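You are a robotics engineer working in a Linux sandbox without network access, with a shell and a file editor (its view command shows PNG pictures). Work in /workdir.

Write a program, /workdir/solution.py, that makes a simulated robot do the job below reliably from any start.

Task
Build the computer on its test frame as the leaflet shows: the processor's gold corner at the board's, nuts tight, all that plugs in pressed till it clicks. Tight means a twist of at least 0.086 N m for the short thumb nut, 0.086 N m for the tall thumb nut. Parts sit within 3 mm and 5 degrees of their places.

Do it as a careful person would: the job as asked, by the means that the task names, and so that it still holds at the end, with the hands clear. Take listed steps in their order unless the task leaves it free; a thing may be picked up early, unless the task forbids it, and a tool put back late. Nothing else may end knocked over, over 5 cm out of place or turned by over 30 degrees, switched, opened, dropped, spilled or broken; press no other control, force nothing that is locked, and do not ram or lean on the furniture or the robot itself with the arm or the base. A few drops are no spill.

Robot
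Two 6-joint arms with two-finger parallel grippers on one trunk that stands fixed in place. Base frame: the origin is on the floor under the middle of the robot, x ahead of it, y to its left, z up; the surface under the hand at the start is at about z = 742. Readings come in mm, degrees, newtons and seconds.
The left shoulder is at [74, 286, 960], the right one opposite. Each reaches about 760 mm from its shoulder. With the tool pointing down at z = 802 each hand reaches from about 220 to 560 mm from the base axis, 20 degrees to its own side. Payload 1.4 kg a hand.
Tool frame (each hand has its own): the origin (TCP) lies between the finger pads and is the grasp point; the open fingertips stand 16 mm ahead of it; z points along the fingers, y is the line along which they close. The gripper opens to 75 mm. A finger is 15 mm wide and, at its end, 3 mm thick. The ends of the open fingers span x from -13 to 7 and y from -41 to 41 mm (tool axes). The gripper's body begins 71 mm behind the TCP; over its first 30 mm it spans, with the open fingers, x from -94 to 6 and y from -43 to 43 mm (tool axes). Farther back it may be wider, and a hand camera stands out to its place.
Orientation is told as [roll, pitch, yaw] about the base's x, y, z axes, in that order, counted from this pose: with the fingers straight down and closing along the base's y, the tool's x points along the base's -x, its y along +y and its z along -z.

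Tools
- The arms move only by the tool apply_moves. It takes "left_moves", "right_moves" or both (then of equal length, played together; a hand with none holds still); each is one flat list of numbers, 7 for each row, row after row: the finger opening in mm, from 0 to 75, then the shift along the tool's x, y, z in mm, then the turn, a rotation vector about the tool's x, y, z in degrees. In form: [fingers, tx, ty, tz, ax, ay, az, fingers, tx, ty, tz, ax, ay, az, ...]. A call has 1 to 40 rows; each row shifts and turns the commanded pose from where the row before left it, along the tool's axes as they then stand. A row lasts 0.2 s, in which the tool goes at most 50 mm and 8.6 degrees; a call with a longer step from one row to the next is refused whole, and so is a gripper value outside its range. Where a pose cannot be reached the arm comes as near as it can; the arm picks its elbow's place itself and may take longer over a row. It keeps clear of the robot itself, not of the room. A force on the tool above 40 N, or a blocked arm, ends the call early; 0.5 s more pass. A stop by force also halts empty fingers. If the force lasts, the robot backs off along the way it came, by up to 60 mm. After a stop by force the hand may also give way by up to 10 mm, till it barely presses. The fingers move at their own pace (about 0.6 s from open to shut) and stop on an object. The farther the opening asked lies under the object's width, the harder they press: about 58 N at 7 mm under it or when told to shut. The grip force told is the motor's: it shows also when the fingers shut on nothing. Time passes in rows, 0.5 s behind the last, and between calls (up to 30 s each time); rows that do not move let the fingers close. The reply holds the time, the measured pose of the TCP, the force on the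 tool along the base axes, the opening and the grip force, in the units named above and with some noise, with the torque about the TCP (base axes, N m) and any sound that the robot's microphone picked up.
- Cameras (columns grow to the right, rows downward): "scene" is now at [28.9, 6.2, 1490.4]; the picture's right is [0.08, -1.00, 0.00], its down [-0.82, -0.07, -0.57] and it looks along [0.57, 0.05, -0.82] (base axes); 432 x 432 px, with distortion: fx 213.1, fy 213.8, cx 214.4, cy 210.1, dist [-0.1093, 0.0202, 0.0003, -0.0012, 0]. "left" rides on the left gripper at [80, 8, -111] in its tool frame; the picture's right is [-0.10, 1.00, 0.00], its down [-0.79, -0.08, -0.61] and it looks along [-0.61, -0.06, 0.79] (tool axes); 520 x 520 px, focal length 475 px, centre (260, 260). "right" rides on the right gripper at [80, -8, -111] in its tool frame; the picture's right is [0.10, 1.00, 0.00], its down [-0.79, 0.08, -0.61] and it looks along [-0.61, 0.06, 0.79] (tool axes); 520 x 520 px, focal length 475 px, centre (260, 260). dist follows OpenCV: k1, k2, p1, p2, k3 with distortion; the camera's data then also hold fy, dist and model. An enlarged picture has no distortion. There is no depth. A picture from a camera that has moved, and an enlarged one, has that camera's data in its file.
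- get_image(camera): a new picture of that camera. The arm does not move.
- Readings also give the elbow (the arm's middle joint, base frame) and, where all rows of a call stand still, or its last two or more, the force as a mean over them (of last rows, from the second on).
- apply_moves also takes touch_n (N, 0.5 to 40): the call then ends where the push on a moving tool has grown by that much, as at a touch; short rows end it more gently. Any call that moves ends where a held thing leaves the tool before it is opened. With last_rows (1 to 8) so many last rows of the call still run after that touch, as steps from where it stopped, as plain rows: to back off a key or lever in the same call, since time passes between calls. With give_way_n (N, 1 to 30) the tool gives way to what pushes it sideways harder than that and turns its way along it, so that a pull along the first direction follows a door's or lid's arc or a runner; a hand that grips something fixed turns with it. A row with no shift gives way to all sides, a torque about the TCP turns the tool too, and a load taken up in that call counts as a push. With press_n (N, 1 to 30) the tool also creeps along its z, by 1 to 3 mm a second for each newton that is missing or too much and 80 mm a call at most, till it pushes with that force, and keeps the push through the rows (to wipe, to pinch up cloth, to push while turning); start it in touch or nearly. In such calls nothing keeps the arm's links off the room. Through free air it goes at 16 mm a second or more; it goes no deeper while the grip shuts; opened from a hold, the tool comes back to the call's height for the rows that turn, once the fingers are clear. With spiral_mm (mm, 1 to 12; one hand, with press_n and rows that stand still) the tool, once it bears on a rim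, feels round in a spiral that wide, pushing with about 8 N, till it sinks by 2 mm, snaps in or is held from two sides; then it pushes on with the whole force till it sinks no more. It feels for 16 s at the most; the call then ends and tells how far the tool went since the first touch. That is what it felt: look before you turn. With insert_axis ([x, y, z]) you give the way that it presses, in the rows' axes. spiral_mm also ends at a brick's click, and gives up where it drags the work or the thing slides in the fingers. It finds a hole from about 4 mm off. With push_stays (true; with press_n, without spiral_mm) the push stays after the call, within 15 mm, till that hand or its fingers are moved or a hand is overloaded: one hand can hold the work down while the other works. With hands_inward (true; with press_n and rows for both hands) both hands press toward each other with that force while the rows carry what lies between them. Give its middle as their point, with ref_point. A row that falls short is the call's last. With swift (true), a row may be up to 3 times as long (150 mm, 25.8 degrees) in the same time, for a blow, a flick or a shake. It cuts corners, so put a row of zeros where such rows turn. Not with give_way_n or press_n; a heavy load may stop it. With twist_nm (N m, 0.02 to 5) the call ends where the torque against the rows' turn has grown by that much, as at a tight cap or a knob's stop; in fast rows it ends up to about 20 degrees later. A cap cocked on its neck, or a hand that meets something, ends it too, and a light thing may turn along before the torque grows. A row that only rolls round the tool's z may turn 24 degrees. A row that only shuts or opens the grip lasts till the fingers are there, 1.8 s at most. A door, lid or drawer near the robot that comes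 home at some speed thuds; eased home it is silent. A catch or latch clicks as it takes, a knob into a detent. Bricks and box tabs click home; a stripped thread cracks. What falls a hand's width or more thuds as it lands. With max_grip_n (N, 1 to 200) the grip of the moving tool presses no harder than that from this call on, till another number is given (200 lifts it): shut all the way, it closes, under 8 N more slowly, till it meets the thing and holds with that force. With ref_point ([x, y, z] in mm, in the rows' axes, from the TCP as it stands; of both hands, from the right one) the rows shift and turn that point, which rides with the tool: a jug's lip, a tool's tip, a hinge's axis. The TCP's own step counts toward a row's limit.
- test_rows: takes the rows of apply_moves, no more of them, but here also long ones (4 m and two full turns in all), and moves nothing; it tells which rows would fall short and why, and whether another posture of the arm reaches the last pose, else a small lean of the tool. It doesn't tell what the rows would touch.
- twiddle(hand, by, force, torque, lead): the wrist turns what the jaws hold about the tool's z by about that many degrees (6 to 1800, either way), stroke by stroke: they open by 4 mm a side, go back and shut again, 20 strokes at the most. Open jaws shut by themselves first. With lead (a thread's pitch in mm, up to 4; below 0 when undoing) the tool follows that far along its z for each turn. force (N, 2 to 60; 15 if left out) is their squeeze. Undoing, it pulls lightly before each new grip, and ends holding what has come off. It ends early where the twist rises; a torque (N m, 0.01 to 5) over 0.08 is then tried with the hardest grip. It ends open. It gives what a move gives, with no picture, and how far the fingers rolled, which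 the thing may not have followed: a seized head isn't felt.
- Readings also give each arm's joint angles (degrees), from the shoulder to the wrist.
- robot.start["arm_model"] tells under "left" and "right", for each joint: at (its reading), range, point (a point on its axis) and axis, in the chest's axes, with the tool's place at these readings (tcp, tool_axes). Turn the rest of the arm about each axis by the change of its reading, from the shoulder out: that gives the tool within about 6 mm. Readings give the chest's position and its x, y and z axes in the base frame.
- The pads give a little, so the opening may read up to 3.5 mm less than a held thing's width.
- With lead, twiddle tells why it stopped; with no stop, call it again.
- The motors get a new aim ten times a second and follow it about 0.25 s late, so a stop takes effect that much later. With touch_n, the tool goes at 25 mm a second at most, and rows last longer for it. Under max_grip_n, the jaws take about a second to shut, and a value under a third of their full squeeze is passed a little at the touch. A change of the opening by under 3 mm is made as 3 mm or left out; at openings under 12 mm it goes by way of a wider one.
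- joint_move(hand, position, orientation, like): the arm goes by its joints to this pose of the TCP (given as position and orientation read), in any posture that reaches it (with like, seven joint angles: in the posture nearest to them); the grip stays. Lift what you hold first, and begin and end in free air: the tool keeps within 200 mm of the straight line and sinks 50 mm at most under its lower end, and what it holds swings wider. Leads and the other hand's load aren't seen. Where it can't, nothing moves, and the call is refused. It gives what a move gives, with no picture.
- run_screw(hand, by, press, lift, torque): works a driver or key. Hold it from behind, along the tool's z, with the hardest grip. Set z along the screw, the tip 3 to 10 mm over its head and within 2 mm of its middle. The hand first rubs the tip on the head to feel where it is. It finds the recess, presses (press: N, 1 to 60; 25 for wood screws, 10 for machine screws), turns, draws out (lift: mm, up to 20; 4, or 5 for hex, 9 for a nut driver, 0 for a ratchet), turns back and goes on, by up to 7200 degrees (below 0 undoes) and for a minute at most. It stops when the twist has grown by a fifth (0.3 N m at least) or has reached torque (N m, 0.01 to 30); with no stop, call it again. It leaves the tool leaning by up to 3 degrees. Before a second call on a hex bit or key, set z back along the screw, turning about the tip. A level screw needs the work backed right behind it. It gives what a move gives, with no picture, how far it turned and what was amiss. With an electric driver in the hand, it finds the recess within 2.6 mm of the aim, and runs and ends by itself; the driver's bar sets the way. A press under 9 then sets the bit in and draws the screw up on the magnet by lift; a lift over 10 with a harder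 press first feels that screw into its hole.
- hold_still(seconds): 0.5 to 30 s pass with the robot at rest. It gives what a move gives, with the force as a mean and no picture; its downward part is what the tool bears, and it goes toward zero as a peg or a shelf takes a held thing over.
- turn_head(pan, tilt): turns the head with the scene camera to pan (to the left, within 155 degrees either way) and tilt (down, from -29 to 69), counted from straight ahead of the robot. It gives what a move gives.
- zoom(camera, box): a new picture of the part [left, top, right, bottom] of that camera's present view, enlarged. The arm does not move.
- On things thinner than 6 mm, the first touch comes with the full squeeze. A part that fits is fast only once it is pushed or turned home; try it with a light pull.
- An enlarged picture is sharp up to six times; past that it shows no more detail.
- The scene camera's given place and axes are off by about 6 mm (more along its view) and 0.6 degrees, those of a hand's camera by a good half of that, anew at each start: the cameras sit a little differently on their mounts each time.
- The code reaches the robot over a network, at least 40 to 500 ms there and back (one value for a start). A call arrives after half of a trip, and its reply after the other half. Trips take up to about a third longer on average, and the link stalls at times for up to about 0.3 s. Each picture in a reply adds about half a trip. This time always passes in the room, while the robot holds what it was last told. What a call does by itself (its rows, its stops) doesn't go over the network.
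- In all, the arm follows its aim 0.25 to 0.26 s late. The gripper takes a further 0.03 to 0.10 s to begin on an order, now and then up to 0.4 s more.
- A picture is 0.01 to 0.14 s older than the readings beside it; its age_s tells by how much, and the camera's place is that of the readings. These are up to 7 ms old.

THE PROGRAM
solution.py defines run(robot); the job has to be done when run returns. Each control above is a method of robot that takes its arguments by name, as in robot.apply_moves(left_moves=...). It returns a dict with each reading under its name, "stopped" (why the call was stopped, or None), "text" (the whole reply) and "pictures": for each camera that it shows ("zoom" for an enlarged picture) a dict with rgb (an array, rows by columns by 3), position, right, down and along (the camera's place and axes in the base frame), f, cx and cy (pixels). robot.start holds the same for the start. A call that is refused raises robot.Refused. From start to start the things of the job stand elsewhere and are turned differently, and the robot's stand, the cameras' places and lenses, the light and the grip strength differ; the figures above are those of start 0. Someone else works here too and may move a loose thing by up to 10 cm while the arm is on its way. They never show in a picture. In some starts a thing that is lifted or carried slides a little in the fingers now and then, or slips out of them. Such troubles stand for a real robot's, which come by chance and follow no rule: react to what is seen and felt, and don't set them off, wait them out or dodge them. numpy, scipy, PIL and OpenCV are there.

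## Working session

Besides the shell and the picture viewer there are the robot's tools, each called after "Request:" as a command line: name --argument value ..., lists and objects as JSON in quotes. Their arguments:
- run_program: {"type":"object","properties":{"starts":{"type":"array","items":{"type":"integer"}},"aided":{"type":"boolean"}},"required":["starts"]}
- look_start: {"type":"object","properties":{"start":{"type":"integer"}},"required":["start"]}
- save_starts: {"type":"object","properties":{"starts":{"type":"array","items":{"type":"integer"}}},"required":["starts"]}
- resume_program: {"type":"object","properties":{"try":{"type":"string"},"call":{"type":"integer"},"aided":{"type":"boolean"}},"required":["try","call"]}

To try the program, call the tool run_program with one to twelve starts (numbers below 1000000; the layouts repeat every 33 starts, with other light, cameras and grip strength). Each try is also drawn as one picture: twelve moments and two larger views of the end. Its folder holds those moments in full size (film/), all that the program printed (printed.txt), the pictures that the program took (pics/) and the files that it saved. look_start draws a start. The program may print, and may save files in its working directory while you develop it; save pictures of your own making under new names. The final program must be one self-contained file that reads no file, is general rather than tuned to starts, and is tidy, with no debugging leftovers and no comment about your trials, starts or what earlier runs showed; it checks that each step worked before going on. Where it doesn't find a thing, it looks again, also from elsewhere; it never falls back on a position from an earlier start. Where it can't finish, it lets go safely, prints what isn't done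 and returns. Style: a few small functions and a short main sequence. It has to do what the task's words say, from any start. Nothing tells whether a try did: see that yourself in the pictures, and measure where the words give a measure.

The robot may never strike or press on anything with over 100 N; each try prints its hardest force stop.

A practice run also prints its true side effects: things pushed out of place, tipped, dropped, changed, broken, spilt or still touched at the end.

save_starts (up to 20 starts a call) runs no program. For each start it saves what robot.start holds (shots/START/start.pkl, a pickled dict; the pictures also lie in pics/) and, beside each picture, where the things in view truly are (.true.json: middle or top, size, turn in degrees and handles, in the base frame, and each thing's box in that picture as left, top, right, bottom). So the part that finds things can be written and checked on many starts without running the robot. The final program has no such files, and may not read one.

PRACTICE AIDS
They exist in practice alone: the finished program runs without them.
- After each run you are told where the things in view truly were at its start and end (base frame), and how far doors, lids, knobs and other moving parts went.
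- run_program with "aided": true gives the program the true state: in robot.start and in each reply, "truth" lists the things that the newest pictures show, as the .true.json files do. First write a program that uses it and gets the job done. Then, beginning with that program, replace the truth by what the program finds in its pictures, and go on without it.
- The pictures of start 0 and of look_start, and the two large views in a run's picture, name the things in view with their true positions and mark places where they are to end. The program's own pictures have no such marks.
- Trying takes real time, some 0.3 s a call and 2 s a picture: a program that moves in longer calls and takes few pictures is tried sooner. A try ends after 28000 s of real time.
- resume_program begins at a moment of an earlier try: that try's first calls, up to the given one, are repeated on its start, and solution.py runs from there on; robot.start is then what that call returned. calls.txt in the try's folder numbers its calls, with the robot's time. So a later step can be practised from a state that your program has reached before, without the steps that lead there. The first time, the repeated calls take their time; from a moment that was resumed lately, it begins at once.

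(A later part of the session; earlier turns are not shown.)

```bash
cd /workdir; cat src/50_world.py src/57_room.py src/40_kin.py
```

```text
# ---------------------------------------------------------------- what is where: one Kalman filter over things, hands and cameras

def lever(point, pivot):
    """Restates a small motion about a point as one about the pivot."""
    matrix = np.eye(6)
    matrix[:3, 3:] = np.radians(np.cross(np.eye(3), pivot - point)).T
    return matrix


def both(pose):
    return np.kron(np.eye(2), pose[:3, :3])


class Thing:
    """A shape whose pose is known, within some doubt, in the axes of the thing that carries it."""

    def __init__(self, world, name, solids, parent=None, local=None, doubt=(0,) * 6):
        self.world, self.name, self.solids = world, name, solids
        self.parent, self.local = parent, np.eye(4) if local is None else local
        self.states = world.admit(self, doubt)

    def base(self):
        return self.parent.pose() if self.parent else np.eye(4)

    def pose(self):
        return self.base() @ self.local

    def place(self):
        return self.pose()[:3, 3]

    def levers(self, pivot):
        """How the thing moves about the pivot with each of the filter's states."""
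        matrix = self.parent.levers(pivot) if self.parent else np.zeros((6, len(self.world.doubt)))
        matrix[:, self.states] += lever(self.place(), pivot) @ both(self.base())
        return matrix

    def correct(self, change):
        self.local = about(self.local[:3, 3], change[self.states]) @ self.local

    def loosen(self, doubt, axes=None, pivot=None):
        """Adds doubt: mm and degrees along the axes of a pose (the base's if none), about a pivot (the thing's origin)."""
        spread = both(self.base()).T @ (np.eye(6) if pivot is None else lever(pivot, self.place()))
        spread = spread @ both(np.eye(4) if axes is None else axes) * doubt
        self.world.doubt[self.states, self.states] += spread @ spread.T

    def unsettle(self):
        """Allows for a push or a slip that has moved the thing."""
        if isinstance(self.parent, Hand):
            self.loosen((4.5, .3, 4.5, 1, 12, 1), self.base(), self.parent.place())
        elif self.parent:
            self.parent.unsettle()
        else:
            self.loosen((5, 5, .2, .05, .05, 2))

    def settle(self, parent, local, doubt):
        """Forgets where the thing was and takes it to be at this pose on the parent."""
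        self.parent, self.local = parent, local
        self.world.doubt[self.states] = self.world.doubt[:, self.states] = 0
        self.loosen(doubt, self.pose())

    def hand_to(self, parent):
        """From now on the thing, where it is, moves with this parent (None: it stands on the table)."""
        pose, change = self.pose(), np.eye(len(self.world.doubt))
        relative = self.levers(pose[:3, 3]) - (parent.levers(pose[:3, 3]) if parent else 0)
        self.parent = parent
        self.local = inv(self.base()) @ pose
        change[self.states] = both(self.base()).T @ relative
        self.world.doubt = change @ self.world.doubt @ change.T

    def bodies(self):
        return [(self.solids, self.pose())] if self.solids else []

    def seen_bodies(self):
        return self.bodies()

    def rides_on(self, other):
        return self is other or bool(self.parent) and self.parent.rides_on(other)


class Hand(Thing):
    """A gripper. Its pose is the reading, corrected for errors of the tool, the joints, the stand and for passing play."""

    PLAY = np.array([1.4, 1.4, 1.4, .25, .25, .25])
    DOUBT = np.diag(np.r_[[2] * 3, [1.2] * 3, [.6, .8, .8, 3, 1.7, 2.2], [4] * 3, [.4] * 3, PLAY])
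    DOUBT[[12, 14], 9] = 9, -2  # an error of the wrist's pitch turns the hand more than it shifts it

    def __init__(self, world, side):
        super().__init__(world, side, None, doubt=self.DOUBT.diagonal())
        self.side, self.shoulder = side, np.array([60, 300 * SIDE[side], 960.])
        self.errors, self.gap, self.joints = np.zeros((4, 6)), 75., None
        self.camera = Thing(world, side, None, self, MOUNT[side], (3, 1.7, 3.7, .3, .3, .3))

    def take(self, reading):
        """Takes in a new reading; the farther the arm has gone, the less of its play is as it was."""
        if self.joints is not None:
            keep = np.exp(-norm(step_to(chain(self.side, self.joints)[0], reading) * [1, 1, 1, 3, 3, 3]) / 250)
            doubt, play = self.world.doubt, slice(self.states.stop - 6, self.states.stop)
            self.errors = self.errors * [[1], [1], [1], [keep]]
            doubt[play] *= keep
            doubt[:, play] *= keep
            doubt[play, play] += np.diag(self.PLAY ** 2 * (1 - keep ** 2))
        self.joints = joints_for(self.side, reading)
        self.local = self.pose_at(self.joints)

    def pose_at(self, joints):
        tool, offsets, stand, play = self.errors
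        pose = about(self.shoulder, stand) @ chain(self.side, joints + offsets)[0] @ about(0 * Z, tool)
        return about(pose[:3, 3], play) @ pose

    def joints_at(self, poses):
        """What the joints will read when the tool truly is at a pose, or at each of many."""
        tool, offsets, stand, play = self.errors
        plain = inv(about(0 * Z, play)) @ poses
        plain[..., :3, 3] = poses[..., :3, 3] - play[:3]
        return joints_for(self.side, inv(about(self.shoulder, stand)) @ plain @ inv(about(0 * Z, tool))) - offsets

    def levers(self, pivot):
        matrix = np.zeros((6, len(self.world.doubt)))
        matrix[:, self.states] = lever(self.place(), pivot) @ np.hstack(
            [both(self.local), jacobian(self.side, self.joints), lever(self.shoulder, self.place()), np.eye(6)])
        return matrix

    def unsettle(self):
        play = slice(self.states.stop - 6, self.states.stop)
        self.world.doubt[play, play] += np.diag(self.PLAY * 2) ** 2

    def forget(self):
        """Forgets what has been learnt of the errors."""
        self.world.doubt[self.states] = self.world.doubt[:, self.states] = self.errors[:] = 0
        self.world.doubt[self.states, self.states] = self.DOUBT @ self.DOUBT.T
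        self.local = self.pose_at(self.joints)

    def correct(self, change):
        self.errors = self.errors + change[self.states].reshape(4, 6)
        self.local = self.pose_at(self.joints)

    def bodies(self):
        return gripper(self.local, self.gap)

    def seen_bodies(self):
        return self.bodies()[:2]


class World:
    FLOOR = np.diag([.15, .15, .15, .05, .05, .05]) ** 2

    def __init__(self):
        self.things, self.doubt = [], np.zeros((0, 0))

    def admit(self, thing, doubt):
        known = len(self.doubt)
        self.doubt = np.pad(self.doubt, (0, len(doubt)))
        self.doubt[known:, known:] = np.diag(np.square(doubt))
        self.things.append(thing)
        return slice(known, len(self.doubt))

    def bodies(self, without=()):
        return [body for thing in self.things if thing not in without for body in thing.bodies()]

    def spread(self, thing, other, pivot):
        """The levers and the covariance of one thing's motion against another's."""
        levers = thing.levers(pivot) - other.levers(pivot)
        return levers, levers @ self.doubt @ levers.T + self.FLOOR

    def learn(self, levers, spread, motion, information):
        gain = self.doubt @ levers.T @ inv(spread)
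        self.doubt = self.doubt - gain @ (spread - inv(information)) @ gain.T
        self.doubt = (self.doubt + self.doubt.T) / 2
        for thing in self.things:
            thing.correct(gain @ motion)

    def impose(self, thing, other, pose, doubt, axes):
        """Learns that a thing is at a pose, as seen from another, within a doubt along and about the axes of a third pose."""
        pivot, step = axes[:3, 3], pose @ inv(thing.pose())
        levers, spread = self.spread(thing, other, pivot)
        weight = both(axes) / np.square(doubt) @ both(axes).T
        information = weight + inv(spread)
        self.learn(levers, spread, np.linalg.solve(information, weight @ np.r_[apply(step, pivot) - pivot, turn_of(step)]), information)

    def remember(self):
        """Gives a function that undoes all that is learnt from now on."""
        doubt, states = self.doubt.copy(), [dict(vars(thing)) for thing in self.things]

        def undo():
            self.doubt = doubt.copy()
            for thing, state in zip(self.things, states):
                vars(thing).update(state)
        return undo

    def match(self, view, thing, group, least):
        """Fits a group of things that move with one thing to a view, and learns from it if the edges are there. Gives their support."""
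        view.pose, bodies = view.camera.pose(), [body for other in group for body in other.seen_bodies()]
        corners = np.concatenate([apply(pose, solid.box) for solids, pose in bodies for solid in solids])
        depth = np.r_[.5 * (corners.mean(0) - view.pose[:3, 3]) / norm(np.ptp(corners, axis=0)), 0, 0, 0]
        levers, spread = self.spread(thing, view.camera, thing.place())
        spread += np.outer(depth, depth)
        motion, information, support = locate(view, bodies, self.bodies(group), thing.place(), spread)
        if len(support) >= 12 and support.mean() > least:
            self.learn(levers, spread, motion, information)
        return support

    def observe(self, thing, *views, whole=None, least=.24):
        """Learns from some views where a thing is, with all that rides on it or on the whole.

        If its edges are few or a hand holds it, it may have moved: then it is also sought with more doubt, and the best result stands.
        Gives for each view whether it shows the thing, or None if too little of it is in sight."""
        group, start = [other for other in self.things if other.rides_on(whole or thing)], self.remember()
        first = [self.match(view, thing, group, least) for view in views]
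        counts = np.array([len(support) for support in first])
        merits = np.array([support.sum() for support in first]) / counts.clip(1)
        held, keep, strict = isinstance(thing.parent, Hand), self.remember(), least + .1
        bar = merits * (1.05 if held else 1.35)
        for order in itertools.permutations(range(len(views))) if held or (merits[counts >= 12] < .42).any() else ():
            start()
            for shaken in [thing] + [view.camera.parent for view in views if view.camera.parent and not view.placed]:
                shaken.unsettle()
            supports = {k: self.match(views[k], thing, group, strict) for k in order}
            better = np.array([supports[k].sum() / max(len(supports[k]), count, 1) for k, count in enumerate(counts)])
            if (better - bar)[counts >= 12].sum() > 0 and better.max() > strict:
                merits, bar, least, keep = better, better, strict, self.remember()
        keep()
        self.merits = merits
        for view, merit in zip(views, merits):
            view.pose, view.placed = view.camera.pose(), view.placed or merit > least
        return [None if count < 12 else bool(merit > least) for merit, count in zip(merits, counts)]


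# ---------------------------------------------------------------- room to move

FINGER_DOTS = [dots(FINGER_BULK[:2], 4), dots(FINGER_BULK[2:4], 10), dots(FINGER_BULK[4:], 20)]
PALM_DOTS, BODY_DOTS, WRIST_MIDDLE = dots(PALM, 12), dots(PALM + WRIST, 22), np.array([-44, 0, -100])


def opening_for(width):
    return float(np.clip(width + 11, 15, 75))


def hand_dots(gap):
    """Points on the gripper in three groups, from the fingertips back."""
    tips, middle, roots = (np.r_[p + gap / 2 * Y, p * [1, -1, 1] - gap / 2 * Y] for p in FINGER_DOTS)
    return tips, middle, np.r_[roots, BODY_DOTS]


def way_out(points):
    """The shift that brings all of these points out from under the chest."""
    return shift(x=np.max(CHEST_FRONT + 9 - points[points[:, 2] < 795, 0], initial=0))


def body_at(poses):
    """Points on the gripper's body for each of many tool poses."""
    return BODY_DOTS[::3] @ poses[:, :3, :3].transpose(0, 2, 1) + poses[:, None, :3, 3]


def apart(first, second):
    """For pairs of tool poses, each given with its arm's shoulder, about how near the middles of the two arms come."""
    spines = []
    for shoulder, poses in (first, second):
        points = [poses[..., :3, :] @ (*WRIST_MIDDLE - back * Z, 1) for back in (0, 35, 70, 140)]
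        elbow = .6 * shoulder + .4 * points[2] + 190 * Z
        spines.append(np.stack(points + [points[3] + part * (elbow - points[3]) for part in (.25, .5, .75, 1)], -2))
    return norm(spines[0][..., None, :] - spines[1][..., None, :, :], axis=-1).min((-1, -2))


class Heights:
    """The height of everything on the table, as a map; whatever clears it can also be lifted straight up."""

    CORNER, CELL, SHAPE = np.array([0, -800]), 1.25, (680, 1280)

    def __init__(self, bodies):
        self.maps = {0: np.full(self.SHAPE, TABLE_TOP - 30, np.float32)}
        self.chest = np.float32(CHEST_TOP * any(solids is CHEST for solids, _ in bodies))
        for points in sorted((apply(pose, s.points) for solids, pose in bodies for s in solids if s is not CHEST[0]), key=lambda p: p[:, 2].max()):
            corners = cv2.convexHull(np.int32((points[:, :2] - self.CORNER)[:, ::-1] / self.CELL * 16))
            cv2.fillConvexPoly(self.maps[0], corners, float(points[:, 2].max()), shift=4)

    def at(self, points, margin=0):
        """The greatest height within the margin of each point; with a margin below 0, the least."""
        if margin not in self.maps:
            disc = cv2.getStructuringElement(cv2.MORPH_ELLIPSE, (2 * round(abs(margin) / self.CELL) + 1,) * 2)
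            self.maps[margin] = (cv2.dilate if margin > 0 else cv2.erode)(self.maps[0], disc)
        cells = np.clip((points[..., :2] - self.CORNER) / self.CELL + .5, 0, np.array(self.SHAPE) - 1).astype(int)
        chest = (points[..., 0] < CHEST_FRONT + margin) & (points[..., 2] > UNDER_CHEST) & (abs(points[..., 1]) < 440)
        return np.maximum(self.maps[margin][cells[..., 0], cells[..., 1]], chest * self.chest)

    def headroom(self, poses, points, margin):
        """For each pose, how far the points, taken that much wider, are above everything."""
        moved = np.float32(points) @ np.float32(poses[:, :3, :3]).transpose(0, 2, 1) + np.float32(poses[:, None, :3, 3])
        return (moved[..., 2] - self.at(moved, margin)).min(1)

    def wrist_room(self, arm, poses):
        """For each pose of an arm's tool, how far the motor that stands out from its wrist is above everything."""
        _, places, axes = chain(arm.side, arm.joints_at(poses))
        motors = places[:, 4] + 75 * SIDE[arm.side] * axes[:, 4]
        return motors[:, 2] - 40 - self.at(motors, 40)

    def sight(self, points, eyes):
        """Points on the lines of sight from some points to each of many eyes, and the share of the lines that is blocked."""
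        lines = points[:, None] + unit(eyes - points.mean(0))[:, None, None] * np.arange(12, 200, 4)[:, None]
        return lines, (self.at(lines, 2) > lines[..., 2]).any(2).mean(1)

    def squeeze(self, poses, gap):
        """For each pose, a cost for how little room the gripper has there; infinite where it would touch."""
        cost = np.zeros(len(poses))
        for points, least, margins, prices in zip(hand_dots(gap), (-.8, 2, 4), ((1.3, 4), (2.5, 5, 9), (4, 9, 18)), ((1.2,), (1.5, .7), (1.5, .7))):
            free = np.flatnonzero(np.isfinite(cost))
            room = self.headroom(poses[free], points, margins[0])
            cost[free] += np.where(room < least, np.inf, max(least, .4) / room.clip(.4) + (.4 - room).clip(0))
            free = free[room >= least]
            cost[free] += sum(price * (self.headroom(poses[free], points, margin) < min(least, 0)) for margin, price in zip(margins[1:], prices))
        return cost


# ---------------------------------------------------------------- the arms' geometry

SIDE = {'left': 1, 'right': -1}
RANGES = np.array([[-148, 173], [-88, 118], [25, 172], [-88, 88], [2, 178], [-118, 118]])
STIFFNESS = np.array([80, 80, 80, 12, 10, 10])  # N m per radian
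DRAG = np.array([.13, .38, .14, .08, .27, .15])  # degrees by which friction holds each joint back


def joints_for(side, poses):
    """The six joint angles that put the tool at a pose (or at each of many); the arm is stretched out where it is too far."""
    s, x, y, z = SIDE[side], poses[..., :3, 0], poses[..., :3, 1], poses[..., :3, 2]
    wrist = poses[..., :3, 3] - 166.4 * z - 44 * x - [60, 300 * s, 960]
    heading = np.arctan2(wrist[..., 1], wrist[..., 0])
    ahead = unit(wrist * [1, 1, 0])
    pitch = np.arctan2((z * ahead).sum(-1), z[..., 2]) % (2 * np.pi)
    r, h = (wrist * ahead).sum(-1) - 20 - 73.8 * np.sin(pitch), wrist[..., 2] - 73.8 * np.cos(pitch)
    bend = np.arccos(np.clip((r * r + h * h - 264 ** 2 - 252.2 ** 2) / (2 * 264 * 252.2), -1, np.cos(np.radians(12))))
    shoulder = np.arctan2(r, h) - np.arctan2(252.2 * np.sin(bend), 264 + 252.2 * np.cos(bend))
    elbow = bend + np.radians(13.76)
    k = np.cos(pitch)[..., None] * ahead - np.sin(pitch)[..., None] * Z
    sway = np.arcsin(np.clip(np.cross(ahead, z)[..., 2], -1, 1))
    return np.degrees(np.stack([-s * heading, shoulder, elbow, pitch - shoulder - elbow, np.pi / 2 + s * sway,
                                s * np.arctan2((k * y).sum(-1), (k * x).sum(-1))], -1))


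def strain(joints):
    """A cost that grows as the joints near the ends of their ranges; infinite where they leave no room for corrections."""
    room = np.minimum(joints - RANGES[:, 0], RANGES[:, 1] - joints)
    return np.where(room.min(-1) < 4, np.inf, (6 / np.maximum(room, 4) ** 2 * [4, 4, 30, 4, 4, 4]).sum(-1))


def chain(side, joints):
    """The tool's pose at these joint angles (or at each set of many), and each joint's place and axis."""
    s, angles = SIDE[side], np.moveaxis(np.radians(joints - np.array([0, 0, 0, 0, 90, 0])), -1, 0)[..., None, None]
    pose, places, axes = shift(60, 300 * s, 960) + 0 * angles[0], [], []
    for offset, axis, angle in zip((0 * X, 20 * X, 264 * Z, 245 * Z - 60 * X, 73.8 * Z, 0 * X), (-s * Z, Y, Y, Y, -s * X, -s * Z), angles):
        (x, y, z), pose = axis, pose @ shift(*offset)
        places.append(pose[..., :3, 3])
        axes.append(pose[..., :3, :3] @ axis)
        skew = np.array([[0, -z, y, 0], [z, 0, -x, 0], [-y, x, 0, 0], [0, 0, 0, 0]])
        pose = pose @ (np.eye(4) + np.sin(angle) * skew + (1 - np.cos(angle)) * (skew @ skew))
    return pose @ shift(44, 0, 166.4), np.stack(places, -2), np.stack(axes, -2)


def jacobian(side, joints):
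    """Shift (mm) and turn (degrees) of the tool per degree of each joint."""
    pose, places, axes = chain(side, joints)
    return np.c_[np.radians(np.cross(axes, pose[:3, 3] - places)), axes].T


def lead(side, joints, force, point):
    """By how many degrees the commanded joints have to lead the joints for the hand to push with a force at a point."""
    _, places, axes = chain(side, joints)
    return np.degrees(np.cross(axes, point - places) @ force / 1000 / STIFFNESS)
```

```bash
cd /workdir; cat src/25_parts.py src/70_find.py; cat exp/ed.py; cat exp/r3.py | head -120
```

```text
class Kind:
    """A kind of part, with its origin under its middle.

    folds: how many turns about its z leave it as it is. pinches: where it can be taken, as (point, closing axis, width).
    rests: the poses in which it can lie on a level top. entry: how far above its seat it first touches.
    clicks: whether it plugs in. twins: the turns after which only its colours tell that it has been turned. weight: in N."""

    def __init__(self, name, solids, folds, pinches, rests, entry, clicks=True, twins=(), weight=0.):
        self.name, self.solids, self.pinches, self.entry = name, solids, pinches, entry
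        self.clicks, self.twins, self.weight = clicks, twins, weight
        self.turns = np.array([turn(z=a) for a in np.arange(folds) * 360 / folds])
        self.points = np.concatenate([solid.points for solid in solids])
        self.dots, self.sole = dots(solids, 6), self.points[self.points[:, 2] < self.points[:, 2].min() + .3]
        corners = self.points[ConvexHull(self.points).vertices]
        self.feet = np.r_[corners[::len(corners) // 24 + 1], self.dots[::len(self.dots) // 30 + 1]]
        self.middle, self.size = (self.points.min(0) + self.points.max(0)) / 2, norm(np.ptp(self.points, axis=0))
        self.ups = np.concatenate([(rest @ self.turns)[:, 2, :3] for rest in [UP, *rests]])
        self.rests = [shift(*-apply(rest, self.middle)[:2], -apply(rest, self.points)[:, 2].min()) @ rest for rest in rests]

    def within(self, points):
        low, high = points.min(0), points.max(0)
        near = [solid for solid in self.solids if (solid.box[0] < high).all() and (solid.box[-1] > low).all()]
        return distance_to(near or self.solids[:1], points) < 0


def nut(name, height, lean, entry, colour):
    solids = rod(0, 0, 10, 0, height - 11, colour) + rod(0, 0, 16, height - 11, height, colour) + rod(0, 0, 4.6, -.1, height + .1, BLACK)
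    pinches = [((0, 0, height - 5), Y, 16)] + [((0, 0, z), Y, 10) for z in (.5, 11, 20) if z < height - 11]
    pinches += [((0, 0, height / 2), Z, height)]
    return Kind(name, solids, 24, pinches, [UP, turn(y=90 - lean), OVER], entry, False)


def upended(height):
    return [shift(z=height) @ turn(x=180)]


UP, OVER, FLAT, FLIPPED = turn(), turn(y=180), turn(y=90), turn(y=-90)
BOARD = Kind('main board', BOARD_SHAPE, 1, [((8, 72.4, 22), Y, 24), ((12, -11.7, 3.2), Y, 44.7), ((12, 3.4, 3.2), X, 44.7)],
             [UP], 6.6, False, weight=3.7)
NUTS = SHORT_NUT, TALL_NUT = nut('short thumb nut', 20, 0, 7.1, BRASS), nut('tall thumb nut', 42, 5, 6.4, BLUE)
PROCESSOR = Kind('processor', box(0, 0, 37.6, 37.6, 0, 1, GREEN) + box(0, 0, 36, 36, 1, 4, GREY) + box(7, 7, 10.2, 10.2, 4, 4.1, (115, 115, 118))
                 + plate([(-17, -17), (-17, -2.8), (-2.8, -17)], 4, 4.1, YELLOW),
                 1, [((0, 0, z), axis, 37) for z in (1.6, 2.4) for axis in (X, Y)], [UP, OVER], 2.4, False, [turn(z=a) for a in (90, 180, 270)])
BEEPER = Kind('beeper', rod(0, 0, 12, 0, 15.9, BLACK) + rod(0, 0, 9.35, 15.9, 16.1, (115, 115, 115)), 24,
              [((0, 0, z), Y, 12) for z in (10, 1, -1.5)] + [((0, 0, 8), Z, 16)], [UP, FLAT, OVER], 5.2, twins=upended(16))
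CARD = Kind('wireless card', box(0, 0, 1.7, 22, 0, 7, BRASS) + box(0, 0, 1.7, 22, 7, 30, BLUE) + box(0, 0, 3.3, 18.2, 11.3, 25.6, GREY),
            2, [((0, 0, 21), X, 3.3), ((0, 0, 21), Y, 22)], [FLAT], 6.5, twins=upended(30))
CELL = Kind('coin cell', placed(shift(z=10) @ turn(y=90), rod(0, 0, 20, -1.6, 1.6, GREY, sides=20)),
            2, [((0, 0, 14), X, 3.2), ((0, 0, 10), Y, 20)], [FLAT], 7.4)
MEMORY = Kind('memory module', box(0, 0, 1.3, 132.6, 0, 6.7, BRASS) + box(0, 0, 6, 132.6, 6.7, 32.9, RED) + box(0, 0, 6, 120.2, 32.9, 36.6, WHITE),
              2, [((0, y, z), X, 6) for y, z in ((0, 19), (0, 27.5), (-45, 27.5), (45, 27.5))] + [((0, y, 18.5), Z, 37) for y in (-40, 40)],
              [FLAT], 5.6, twins=upended(38))
COOLER = Kind('finned cooler', box(0, 0, 15.8, 105.7, 0, 2.2, COPPER) + box(0, 0, 58, 58, 3, 27.7, STEEL)
              + sum((rod(0, 45 * s, 5.5, 0, 2.3, DARK) + rod(25 * s, 25 * s, 3, 27.7, 34.5, GREY, sides=8) for s in (-1, 1)), []),
              2, [((*off * np.cross(axis, Z)[:2], 17), axis, 58) for axis in (X, Y) for off in (0, -18, 18)], [UP], 8.5, False)
FAN = Kind('cooler fan', box(0, 0, 60, 60, 0, 15, BLACK) + rod(0, 0, 54, -.05, 15.05, (150, 80, 35), sides=20) + rod(0, 0, 25, 1, 15.1, ORANGE)
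           + sum((rod(x, y, 5, -.1, 15.1, SHADE, sides=8) for x in (-25.2, 25.2) for y in (-25.2, 25.2)), []),
           4, [((0, y, 8), X, 60) for y in (0, -20, 20)], [UP, OVER], 6.8)
GRAPHICS = Kind('graphics card', box(0, 0, 1.8, 130, 8, 69, NAVY) + block(-13.6, -.9, -60, 60, 10, 66.6, DARK)
                + box(0, 0, 1.7, 84, 0, 8, BRASS) + box(-7.35, 0, 4.2, 99, 66.6, 66.7, (100, 180, 235)),
                1, [((-6.35, y, z), X, 14.5) for y in (0, -40, 40) for z in (38, 56)] + [((-6.35, y, 38.5), Z, 60) for y in (-53, 53)]
                + [((-7, y, 38.3), Z, 56.6) for y in (-30, 0, 30)], [FLAT, FLIPPED], 7.5, twins=upended(77), weight=1.5)
SUPPLY = Kind('power supply', box(0, 0, 40, 149.4, 0, 81, DARK),
              2, [((0, y, z), X, 40) for y in (0, -45, 45) for z in (46, 66)], [UP], 14.3, False, weight=5.8)
DRIVE = Kind('solid state drive', box(0, 0, 6.6, 69.7, 0, 100, BLACK) + box(0, 0, 6.8, 56.5, 40, 54.4, GREY) + box(0, 0, 6.8, 56.5, 54.4, 92.3, TEAL),
             2, [((0, 0, z), X, 7) for z in (86, 65, 50)] + [((0, 0, 60), Y, 70)], [FLAT], 25.4, twins=upended(100))
AERIAL = Kind('aerial', rod(0, 0, 12, 0, 21, BLACK) + rod(0, 0, 12, 21, 106.5, BLACK, 7.7) + rod(0, 0, 7.7, 106.5, 108, BLACK, 4.5),
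              24, [((0, 0, z), Y, 13 - z / 20) for z in (95, 70, 35)], [turn(y=91)], 6.3)
STICK = Kind('boot stick', box(0, 0, 4.5, 12, 0, 13, STEEL) + box(0, 0, 8, 17.3, 13, 50, YELLOW),
             2, [((0, 0, z), axis, width) for z in (41, 22) for axis, width in ((X, 8), (Y, 17.3))], [FLAT], 12, twins=upended(50))
POSTS = [(*apply(BOARD_SEAT, (x, y, 0))[:2], 6) for x, y in HOLES] + [(x, 100.1, 6) for x in (-144, 144)]
TEST_FRAME = Kind('test frame', FRAME, 1, [(post, axis, 8.5 + 2 * (post[1] > 100)) for post in POSTS for axis in (X, Y)]
                  + [((78.1, y, 16), X, 14.1) for y in (-50, 60)], [UP], 0, False)

# Where the parts stand on the trays.
LEFT_HOMES = [(BOARD, shift(z=15.7)), (PROCESSOR, shift(55, -230, 8) @ turn(z=90)), (STICK, shift(55, -122) @ turn(z=90)),
              (CARD, shift(-10, -178) @ turn(z=90)), (CELL, shift(-70, -178) @ turn(z=90))]
RIGHT_HOMES = [(MEMORY, shift()), (MEMORY, shift(42)), (GRAPHICS, shift(96.6)), (DRIVE, shift(0, 145)), (DRIVE, shift(45, 145)),
               (AERIAL, shift(105, 160)), (AERIAL, shift(160, 160))]
STRAYS = [SUPPLY, FAN, COOLER, TALL_NUT, TALL_NUT, SHORT_NUT, SHORT_NUT, BEEPER]

# The leaflet's steps: each part, whether it goes on the board or on the frame, and its seat there.
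STEPS = [(BOARD, False, BOARD_SEAT), *[(SHORT_NUT, False, BOARD_SEAT @ shift(*HOLES[k])) for k in (0, 3)],
         (PROCESSOR, True, SOCKET @ shift(z=3.4)), (BEEPER, True, shift(46.1, 42.3, 1.8)),
         (CARD, True, shift(-22, 40.3, .4) @ turn(z=90)), (CELL, True, shift(-18, -73.9) @ turn(z=90)),
         (MEMORY, True, shift(-46.1, -11.8, .4)), (MEMORY, True, shift(72.2, -11.8, .4)), (COOLER, True, SOCKET @ shift(z=8)),
         (TALL_NUT, True, SOCKET @ shift(0, 45, 10.2)), (TALL_NUT, True, SOCKET @ shift(0, -45, 10.2)),
         (FAN, True, SOCKET @ shift(z=35.5)), (GRAPHICS, True, shift(-78.2, -7.8, .4)), (SUPPLY, False, SUPPLY_SEAT),
         (DRIVE, False, shift(78.1, 47.1)), (DRIVE, False, shift(78.1, -37.1)), (STICK, False, shift(102.1, -97.3) @ turn(z=90)),
         (AERIAL, False, shift(-144, 100.1, 12.1)), (AERIAL, False, shift(144, 100.1, 12.1))]


# ---------------------------------------------------------------- finding the things

def survey(bench):
    """With the arms aside, finds the mat, the trays, the frame and every part whose place is not known."""
    for arm in bench.arms:
        arm.park()
    view = bench.overview()
    if not bench.table.solids:
        bench.table.solids, bench.table.local = TABLE, find_mat(view)
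    x, y = bench.table.place()[:2]
    for thing, solids, turns, places in (
            (bench.trays[0], LEFT_TRAY, range(-110, -69, 4), grid(x + 130, x + 450, y - 280, y, 8, 748)),
            (bench.trays[1], RIGHT_TRAY, range(-110, -69, 4), grid(x + 80, x + 380, y - 760, y - 460, 8, 748)),
            (bench.frame, FRAME, range(0, 360, 6), grid(x + 80, x + 400, y - 580, y - 240, 12, 749.6))):
        if not (thing.solids and any(bench.world.observe(thing, view))):
            place_anew(bench, view, thing, solids, np.array([shift(*p) @ turn(z=a) for p in places for a in turns]))
    bench.table.local = find_mat(view)
    for least, part in itertools.product((.25, .12), bench.parts):
        if not part.solids:
            spot(bench, part, [view], least=least)


def place_anew(bench, view, thing, solids, poses):
    """Searches a view for a tray or the frame, with the parts on it."""
    riders = [part for part in bench.parts if part.rides_on(thing)]
    whole = solids + sum((placed(inv(thing.pose()) @ part.pose(), part.kind.solids) for part in riders), [])
    merit, pose = seek([Evidence(view, bench.world.bodies([thing, *riders]))], Looks(whole), poses, (9, 9, 3, .2, .2, 3), lambda _: [0], tries=3)
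    if merit < .05:
        raise Trouble(f'the {thing.name} is not in sight')
    for part in riders:
        part.solids = part.kind.solids
    thing.solids = solids
    thing.settle(None, shift(*view.on_level(view.project(pose[:3, 3])[0], poses[0, 2, 3])) @ turn(z=yaw_of(pose)), (4, 4, .3, .05, .05, 1))
    bench.world.observe(thing, view)


@functools.cache
def looks_of(kind):
    return Looks(kind.solids, len(kind.turns))


def scatter(kind, places, heights, leans):
    """Poses in which a part may have come to rest at these places, as on a level top or leaning by about one of the leans."""
    random, count = np.random.default_rng(0), len(places)
    lean = random.normal(size=(count, 3)) * random.choice(leans, (count, 1))
    turns = Rotation.from_rotvec(lean, degrees=True) * Rotation.from_rotvec(random.uniform(0, 360, (count, 1)) * Z, degrees=True)
    poses = np.array([UP, *kind.rests, *kind.rests[1:2]])[random.integers(len(kind.rests[1:2] + kind.rests) + 1, size=count)]
    poses[:, :3, :3] = turns.as_matrix() @ poses[:, :3, :3]
    poses[:, :3, 3] = places - poses[:, :3, :3] @ kind.middle
    for half, margin in zip(np.array_split(poses, 2), (-4, 0)):
        half[:, 2, 3] -= heights.headroom(half, kind.feet, margin)
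    return poses


def spot(bench, part, views, near=None, within=0, least=.12):
    """Searches the views for a part, on the whole table or near a point. Tells whether it is found."""
    kind, looks, (x, y, _) = part.kind, looks_of(part.kind), bench.table.place()
    evidence = [Evidence(view, bench.world.bodies([part])) for view in views]
    heights, fixtures = bench.heights(part, bench.chest, *bench.arms), Heights(bench.table.bodies())

    def unlikely(poses):
        sunk, afloat = (sign * heights.headroom(poses, kind.feet, 4 * sign) for sign in (-1, 1))
        level, middles = (poses[:, 2, :3] @ kind.ups.T).max(1), poses[:, :3] @ np.r_[kind.middle, 1]
        beyond = (abs(middles[:, :2] - (x + MAT_DEPTH / 2, y - MAT_WIDTH / 2)) - (MAT_DEPTH / 2, MAT_WIDTH / 2)).max(1)
        return (((np.maximum(sunk, afloat) - 2).clip(0) / 10) ** 2 + .12 * (1 - level.clip(0) ** 12) + (beyond - 14).clip(0) / 40
                + .5 * (middles[:, 2] > TABLE_TOP + 20) * (fixtures.at(middles, 8) > TABLE_TOP + 1)
                + .12 * np.minimum(sum(norm(middles - place, axis=1) < 20 for place in part.missed), 2))

    places = grid(x - 10, x + MAT_DEPTH + 5, y - MAT_WIDTH, y + 18, 2) if near is None else near + grid(-within, within, -within, within, 2)
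    places[:, 2] = heights.at(places, -4)
    places = places[places[:, 2] < TABLE_TOP + 30] if near is None else places
    odds = sum(e.suggests(looks, places + min(kind.size / 5, 25) * Z) for e in evidence) ** 2 + 1e-6
    places = np.random.default_rng(0).choice(places, 30000, p=odds / odds.sum())
    poses = scatter(kind, places, heights, (0, 0, 0, 10) if near is None else (0, 8, 20, 40))
    merit, pose = seek(evidence, looks, poses, (*[kind.size / 25 + 1] * 3, 9, 9, 9), unlikely, [part.pose()] * bool(part.solids))
    if merit > least:
        part.put(views[-1].camera, inv(views[-1].pose) @ pose, (1.5, 1.5, 1.5, 3, 3, 3), stray=True)
        part.hand_to(None)
    return merit > least
def sub(f,*pairs):
    s=open('/workdir/src/'+f).read()
    for a,b in zip(pairs[::2],pairs[1::2]):
        assert a in s,(f,a); s=s.replace(a,b)
    open('/workdir/src/'+f,'w').write(s)
def between(f,a,b,new):
    s=open('/workdir/src/'+f).read(); i=s.index(a); j=s.index(b,i+1) if b else len(s)
    open('/workdir/src/'+f,'w').write(s[:i]+new+s[j:])
TRIES=5
def run(robot):
    try:
        if STATE: bench=restore_state(robot,STATE); first=int(TAG)
        else:
            bench=Bench(robot); bench.face_table(); persist(survey,bench); save_state(bench,'s'); first=0; persist(calibrate,bench,bench.arms)
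            persist(bring_frame_near,bench)
        for i,(kind,on_board,seat) in list(enumerate(STEPS))[first:globals().get('LAST',99)]:
            note('STEP',i,kind.name); save_state(bench,str(i))
            part=next(p for p in bench.parts if p.kind is kind and not p.fitted)
            try: persist(mount,bench,part,bench.board if on_board else bench.frame,seat)
            except Exception as e:
                note('FAILED',i,e); print(i,str(e)[:70])
                if i==0: break
                with contextlib.suppress(Exception): recover(bench); stand_down(bench)
                for arm in bench.arms:
                    if arm.load: arm.load.put(None,arm.load.pose(),(1,)*6); arm.load.solids=None; arm.release()
                part.fitted=True
            finish()
        note("STEP",20,"check"); persist(check_supply,bench); persist(stand_down,bench); note('STEP',20,'end')
    except Exception:
        print(traceback.format_exc()[-400:])
    finish()
```

```bash
cd /workdir; ls runs | tail -14; for d in runs/039_*; do echo $d; cat $d/printed.txt | head -30; done 2>/dev/null | cut -c1-220; head -c 1500 runs/039_start26*/calls.txt; grep -c . runs/039_*/calls.txt
```

```text
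038_start82
038_start83
039_start20
039_start21
039_start22
039_start23
039_start24
039_start25
039_start26
039_start27
039_start28
039_start29
039_start30
039_start31
runs/039_start20
Trying again: the tall thumb nut has slipped out of the hand.
Trying again: a pose was out of reach.
Trying again: a pose was out of reach.
runs/039_start21
Trying again: the processor did not go into its seat.
Trying again: the beeper did not go into its seat.
Trying again: the beeper did not go into its seat.
Trying again: a pose was out of reach.
Trying again: the boot stick is not seen in the hand.
Trying again: the boot stick is not seen in the hand.
Trying again: the boot stick is not seen in the hand.
Trying again: the boot stick is not seen in the hand.
Trying again: the boot stick is not seen in the hand.
Trying again: the boot stick is not seen in the hand.
Stopped: the boot stick is not seen in the hand. Not fitted: boot stick, aerial, aerial
Trying again: the boot stick is not in sight.
Trying again: there is no place for the boot stick.
Trying again: there is no place for the boot stick.
Trying again: there is no place for the boot stick.
Trying again: there is no place for the boot stick.
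Trying again: there is no place for the boot stick.
Trying again: there is no place for the boot stick.
runs/039_start22
runs/039_start23
runs/039_start24
Trying again: the finned cooler has slipped out of the hand.
runs/039_start25
Trying again: the fingers missed the short thumb nut.
Trying again: the boot stick did not go into its seat.
Trying again: the boot stick did not go into its seat.
Trying again: the boot stick did not go into its seat.
Trying again: a pose was out of reach.
runs/039_start26
Trying again: the finned cooler has slipped out of the hand.
Trying again: the left hand is caught.
Trying again: the left hand is caught.
Trying again: the left hand is caught.
Trying again: the left hand is caught.
Trying again: the left hand is caught.
Trying again: the left hand is caught.
Stopped: the left hand is caught. Not fitted: main board, processor, boot stick, wireless card, coin cell, memory module, memory module, graphics card, solid state drive, solid state drive, aerial, aerial, power supply, 
runs/039_start27
Trying again: the short thumb nut has slipped out of the hand.
Trying again: the coin cell has turned in the fingers.
Trying again: there is no place for the coin cell.
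Trying again: there is no place for the coin cell.
Trying again: there is no place for the coin cell.
Trying again: there is no place for the coin cell.
Trying again: there is no place for the coin cell.
Trying again: there is no place for the coin cell.
Stopped: there is no place for the coin cell. Not fitted: boot stick, coin cell, memory module, memory module, graphics card, solid state drive, solid state drive, aerial, aerial, power supply, cooler fan, finned cooler,
Trying again: there is no place for the coin cell.
Trying again: there is no place for the coin cell.
Trying again: there is no place for the coin cell.
Trying again: there is no place for the coin cell.
Trying again: there is no place for the coin cell.
Trying again: there is no place for the coin cell.
Trying again: there is no place for the coin cell.
runs/039_start28
Trying again: the solid state drive has slipped out of the hand.
Trying again: the solid state drive does not come to hand.
runs/039_start29
Trying again: a pose was out of reach.
Trying again: a pose was out of reach.
Trying again: a pose was out of reach.
Trying again: stopped in row 4 (right hand): the held thing left the tool; the commanded pose is now the measured one.
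Trying again: stopped in row 6 (right hand): the held thing left the tool; the commanded pose is now the measured one.
Trying again: stopped in row 7 (right hand): the held thing left the tool; the commanded pose is now the measured one.
Trying again: stopped in row 7 (right hand): the held thing left the tool; the commanded pose is now the measured one.
Stopped: stopped in row 7 (right hand): the held thing left the tool; the commanded pose is now the measured one. Not fitted: processor, boot stick, wireless card, coin cell, memory module, memory module, graphics card, 
runs/039_start30
Trying again: the beeper is not as it was.
runs/039_start31
Trying again: the left hand is caught.
Trying again: the right hand is caught.
Trying again: the short thumb nut has slipped out of the hand.
Trying again: the short thumb nut is not in sight.
Trying again: the short thumb nut is not in sight.
Trying again: the short thumb nut is not in sight.
Trying again: the short thumb nut is not in sight.
Trying again: the short thumb nut is not in sight.
Trying again: the short thumb nut is not in sight.
Stopped: the short thumb nut is not in sight. Not fitted: processor, boot stick, wireless card, coin cell, memory module, memory module, graphics card, solid state drive, solid state drive, aerial, aerial, power supply, 
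1 1.3 s turn_head
2 1.4 s get_image
3 4.6 s apply_moves
4 9.8 s apply_moves
5 10.0 s zoom
6 10.2 s zoom
7 10.5 s zoom
8 10.7 s zoom
9 11.0 s zoom
10 11.2 s zoom
11 11.4 s zoom
12 11.7 s zoom
13 11.9 s zoom
14 12.2 s zoom
15 44.0 s apply_moves
16 44.1 s get_image
17 51.2 s apply_moves
18 51.4 s get_image
19 57.9 s apply_moves
20 58.1 s get_image
21 62.1 s apply_moves
22 70.2 s apply_moves
23 70.3 s get_image
24 78.8 s apply_moves
25 79.0 s get_image
26 85.2 s apply_moves
27 85.4 s get_image
28 93.5 s apply_moves
29 93.7 s get_image
30 94.2 s zoom
31 102.1 s apply_moves
32 102.3 s get_image
33 103.0 s zoom
34 120.5 s apply_moves
35 121.7 s apply_moves
36 127.4 s apply_moves
37 127.5 s get_image
38 128.1 s zoom
39 129.4 s apply_moves
40 129.6 s zoom
41 131.1 s apply_moves
42 131.2 s zoom
43 133.0 s apply_moves
44 134.5 s apply_moves
45 135.2 s apply_moves
46 136.3 s apply_moves
47 137.2 s apply_moves
48 138.4 s apply_moves
49 144.1 s apply_moves
50 144.2 s zoom
51 144.5 s zoom
52 144.7 s zoom
53 144.9 s zoom
54 145.2 s zoom
55 145.4 s zoom
56 145.7 s zoom
57 145.9 s zoom
58 146.1 s zoom
59 146.4 s zoom
60 153.5 s apply_moves
61 153.6 s get_image
62 154.1 s zoom
63 160.3 s apply_moves
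64 160.5 s get_image
65 161.0 s zoom
66 174.6 s apply_moves
67 174.8 s get_image
68 175.4 s zoom
69 176.6 s apply_moves
70 176.8 s zoom
71 178.3 s apply_moves
72 178.4 s zoom
73 179.5 s apply_moves
74 180.4 s apply_moves
75 181.2 s apply_moves
76 182.9 s apply_moves
77 184.3 s apply_moves
78 191.8 sruns/039_start20/calls.txt:1543
runs/039_start21/calls.txt:1541
runs/039_start22/calls.txt:1185
runs/039_start23/calls.txt:1168
runs/039_start24/calls.txt:1105
runs/039_start25/calls.txt:1550
runs/039_start26/calls.txt:159
runs/039_start27/calls.txt:630
runs/039_start28/calls.txt:1259
runs/039_start29/calls.txt:560
runs/039_start30/calls.txt:1275
runs/039_start31/calls.txt:888
```

```bash
cd /workdir; cat exp/t_fake.py; cat exp/fk.sh; cat exp/build.py; nproc; free -g
```

```text
# vision-free dry run of the whole job on surveyed layouts
import traceback
exec(open('exp/v.py').read()); exec(open('src/90_main.py').read()); exec(open('exp/fake.py').read())
VERB=int(os.environ.get('V',0)); TRIES=3
def note(*a):
    if a[0]=='way': OUT.append(''.join('%s%d'%(h[0][0],h[3]) for h in a[1])+'=%.0f'%a[2])
    if a[0]=='  tighten': OUT.append('T%.0f'%a[1])
    if a[0]=='  watcher' and a[1]>5.5: OUT.append('w%.0f'%a[1])
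    if a[0] in('aside','shove'): OUT.append('%s(%s)'%(a[0],str(a[1])[:10]))
    if a[0]=='handles': OUT.append('H%s'%a[1][:2])
    if a[0]=='TROUBLE': OUT.append('TROUBLE %s'%str(a[1])[-130:])
    if VERB: print(*a)
class Sim:
    def __init__(s,b): s.b=b; s.pose={a.side:chain(a.side,a.joints)[0] for a in b.arms}; s.gap={a.side:75 for a in b.arms}; s.width={}; s.t=0; s.snap=False; s.turned=0
    def reply(s,text='',stopped=None):
        r=dict(text=text,stopped=stopped)
        for k,P in s.pose.items(): r.update({k+'_position':P[:3,3],k+'_orientation':Rotation.from_matrix(P[:3,:3]*[-1,1,-1]).as_euler('xyz',degrees=True),k+'_finger_gap':s.gap[k],k+'_contact_force':[0,0,0]})
        return r
    def apply_moves(s,**k):
        for a in s.b.arms:
            if a.side+'_moves' not in k: continue
            rows=np.reshape(k[a.side+'_moves'],(-1,7)); f=3 if k.get('swift') else 1; s.t+=len(rows)*.2+.8
            assert len(rows)<=40 and norm(rows[:,1:4],axis=1).max()<50*f and norm(rows[:,4:],axis=1).max()<8.6*f,rows
            if k.get('twist_nm') and s.turned>2200: return s.reply('stopped: the torque grew; the commanded pose is now the measured one','torque')
            for r in rows:
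                P=s.pose[a.side]=s.pose[a.side]@shift(*r[1:4])@turn(*r[4:]); s.turned+=max(r[6],0)*(r[0]==0)
                d=distance_to(CHEST,apply(P,BODY_DOTS)).min()
                if d<2: OUT.append('CHEST%.0f'%d)
                if 0<=s.gap[a.side]: 
                    near=apart((a.shoulder,P),(a.other().shoulder,s.pose[a.other().side]))
                    if near<135: OUT.append('ARMS%.0f'%near)
            s.gap[a.side]=rows[0,0] or s.width[a.side]
        t,s.snap='snap'*s.snap,False
        return s.reply(t)
_close,_stroke,_handles,_tighten=close_on,stroke,handles,tighten
def close_on(b,p,h): b.robot.width[h.arm.side]=h.width-1; _close(b,p,h)
def stroke(p,a,*r): a.bench.robot.width[a.side]=14; return _stroke(p,a,*r)
def tighten(b,*r): b.robot.turned=0; _tighten(b,*r)
def handles(b,m):
    pair=_handles(b,m); b.robot.width={h.arm.side:h.width for h in pair}; return pair
Arm.land=lambda s,poses,f,p: s.glide(*poses)
def push(s,pose,f,p): s.bench.robot.snap=bool(f[2]<-10); s.glide(pose); return True
Arm.push=push; Bench.look=lambda s,a:1; Bench.examine=lambda s,arms,*a:[__import__('types').SimpleNamespace(camera=arms[0].camera)]; Bench.picture=lambda *a:1; World.observe=lambda *a,**k:[1]; Part.turn_round=lambda *a:False
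World.impose=lambda *a:None; DRAG=DRAG*0
_draw=draw_frame
def draw_frame(b,m):
    global lead
    keep=lead; lead=lambda *a:0
    try: _draw(b,m)
    finally: lead=keep
def spot(b,p,*a,**k): return bool(p.solids)
def survey(b):
    for a in b.arms: a.park()
for s in map(int,sys.argv[1:]):
    b=laid(s); b.robot=Sim(b); OUT=[]; t0=time.time()
    for p in b.parts:
        if not p.solids: p.put(None,shift(200,150,748)@p.kind.rests[1],(1,)*6,stray=True)
        elif p.stray:
            P=p.pose(); 
            if tilt_of(P)<25: P=shift(*P[:3,3])@turn(z=yaw_of(P))
            p.local=shift(z=-b.heights(p,b.chest,*b.arms).headroom(P[None],p.kind.feet,0)[0])@P
    persist(bring_frame_near,b)
    for i,(kind,on_board,seat) in enumerate(STEPS):
        part=next(p for p in b.parts if p.kind is kind and not p.fitted); OUT.append('|%d'%i); t=time.time(); parent=b.board if on_board else b.frame
        if os.environ.get('AT2')==str(i): exec(open('/tmp/at2.py').read()); sys.exit()
        if os.environ.get('AT')==str(i): exec(open('/tmp/at.py').read()); sys.exit()
        if os.environ.get('AT'): part.fitted=True; part.put(parent,seat,(1,)*6); continue
        try: persist(mount,b,part,parent,seat)
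        except Exception as e:
            part.fitted=True; part.settle(parent,seat,(1,)*6)
            for a in b.arms: a.release(); a.lift(40); a.park()
        if time.time()-t>15: OUT.append('(%.0fs)'%(time.time()-t))
    persist(check_supply,b)
    print(s,' '.join(k for k,_ in itertools.groupby(OUT)).replace(' |','|'),'sim %.0f cpu %.0f\n'%(b.robot.t,time.time()-t0),flush=True)
# fk.sh starts... : dry runs on two cores
export OMP_NUM_THREADS=1 OPENBLAS_NUM_THREADS=1; cd /workdir
printf '%s\n' "$@" | xargs -P2 -I{} sh -c 'timeout 1500 python exp/t_fake.py {} > /tmp/fk{}.txt 2>&1'
for s in "$@"; do tail -n 4 /tmp/fk$s.txt | cut -c1-${W:-1100} | grep .; done
# build.py script.py [run tag]  -> solution.py (dev build; with a saved state embedded for resume)
import sys,glob,base64,zlib,pickle
s=''.join(open(f).read() for f in sorted(glob.glob('/workdir/src/[0-9]*.py')))
if len(sys.argv)>1:
    s+=open('/workdir/exp/dev.py').read()+'\nSTATE=None\n'
    if len(sys.argv)>2:
        raw=open(f'/workdir/runs/{sys.argv[2]}/state_{sys.argv[3]}.pkl','rb').read(); print('resume at call',pickle.loads(raw)['calls'])
        s+='STATE=pickle.loads(zlib.decompress(base64.b64decode(%r))); TAG=%r\n'%(base64.b64encode(zlib.compress(raw)).decode(),sys.argv[3])
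    s+=open(sys.argv[1]).read()
else:
    s=''.join(l for l in s.splitlines(True) if not l.lstrip().startswith(('note(','self.merits =')))
    import re; s=re.sub(r'def tilt_of.*?\n\n\n','',s,count=1,flags=re.S)
compile(s,'solution.py','exec'); open('/workdir/solution.py','w').write(s)
2
               total        used        free      shared  buff/cache   available
Mem:               3           0           3           0           0           3
Swap:              0           0           0
```

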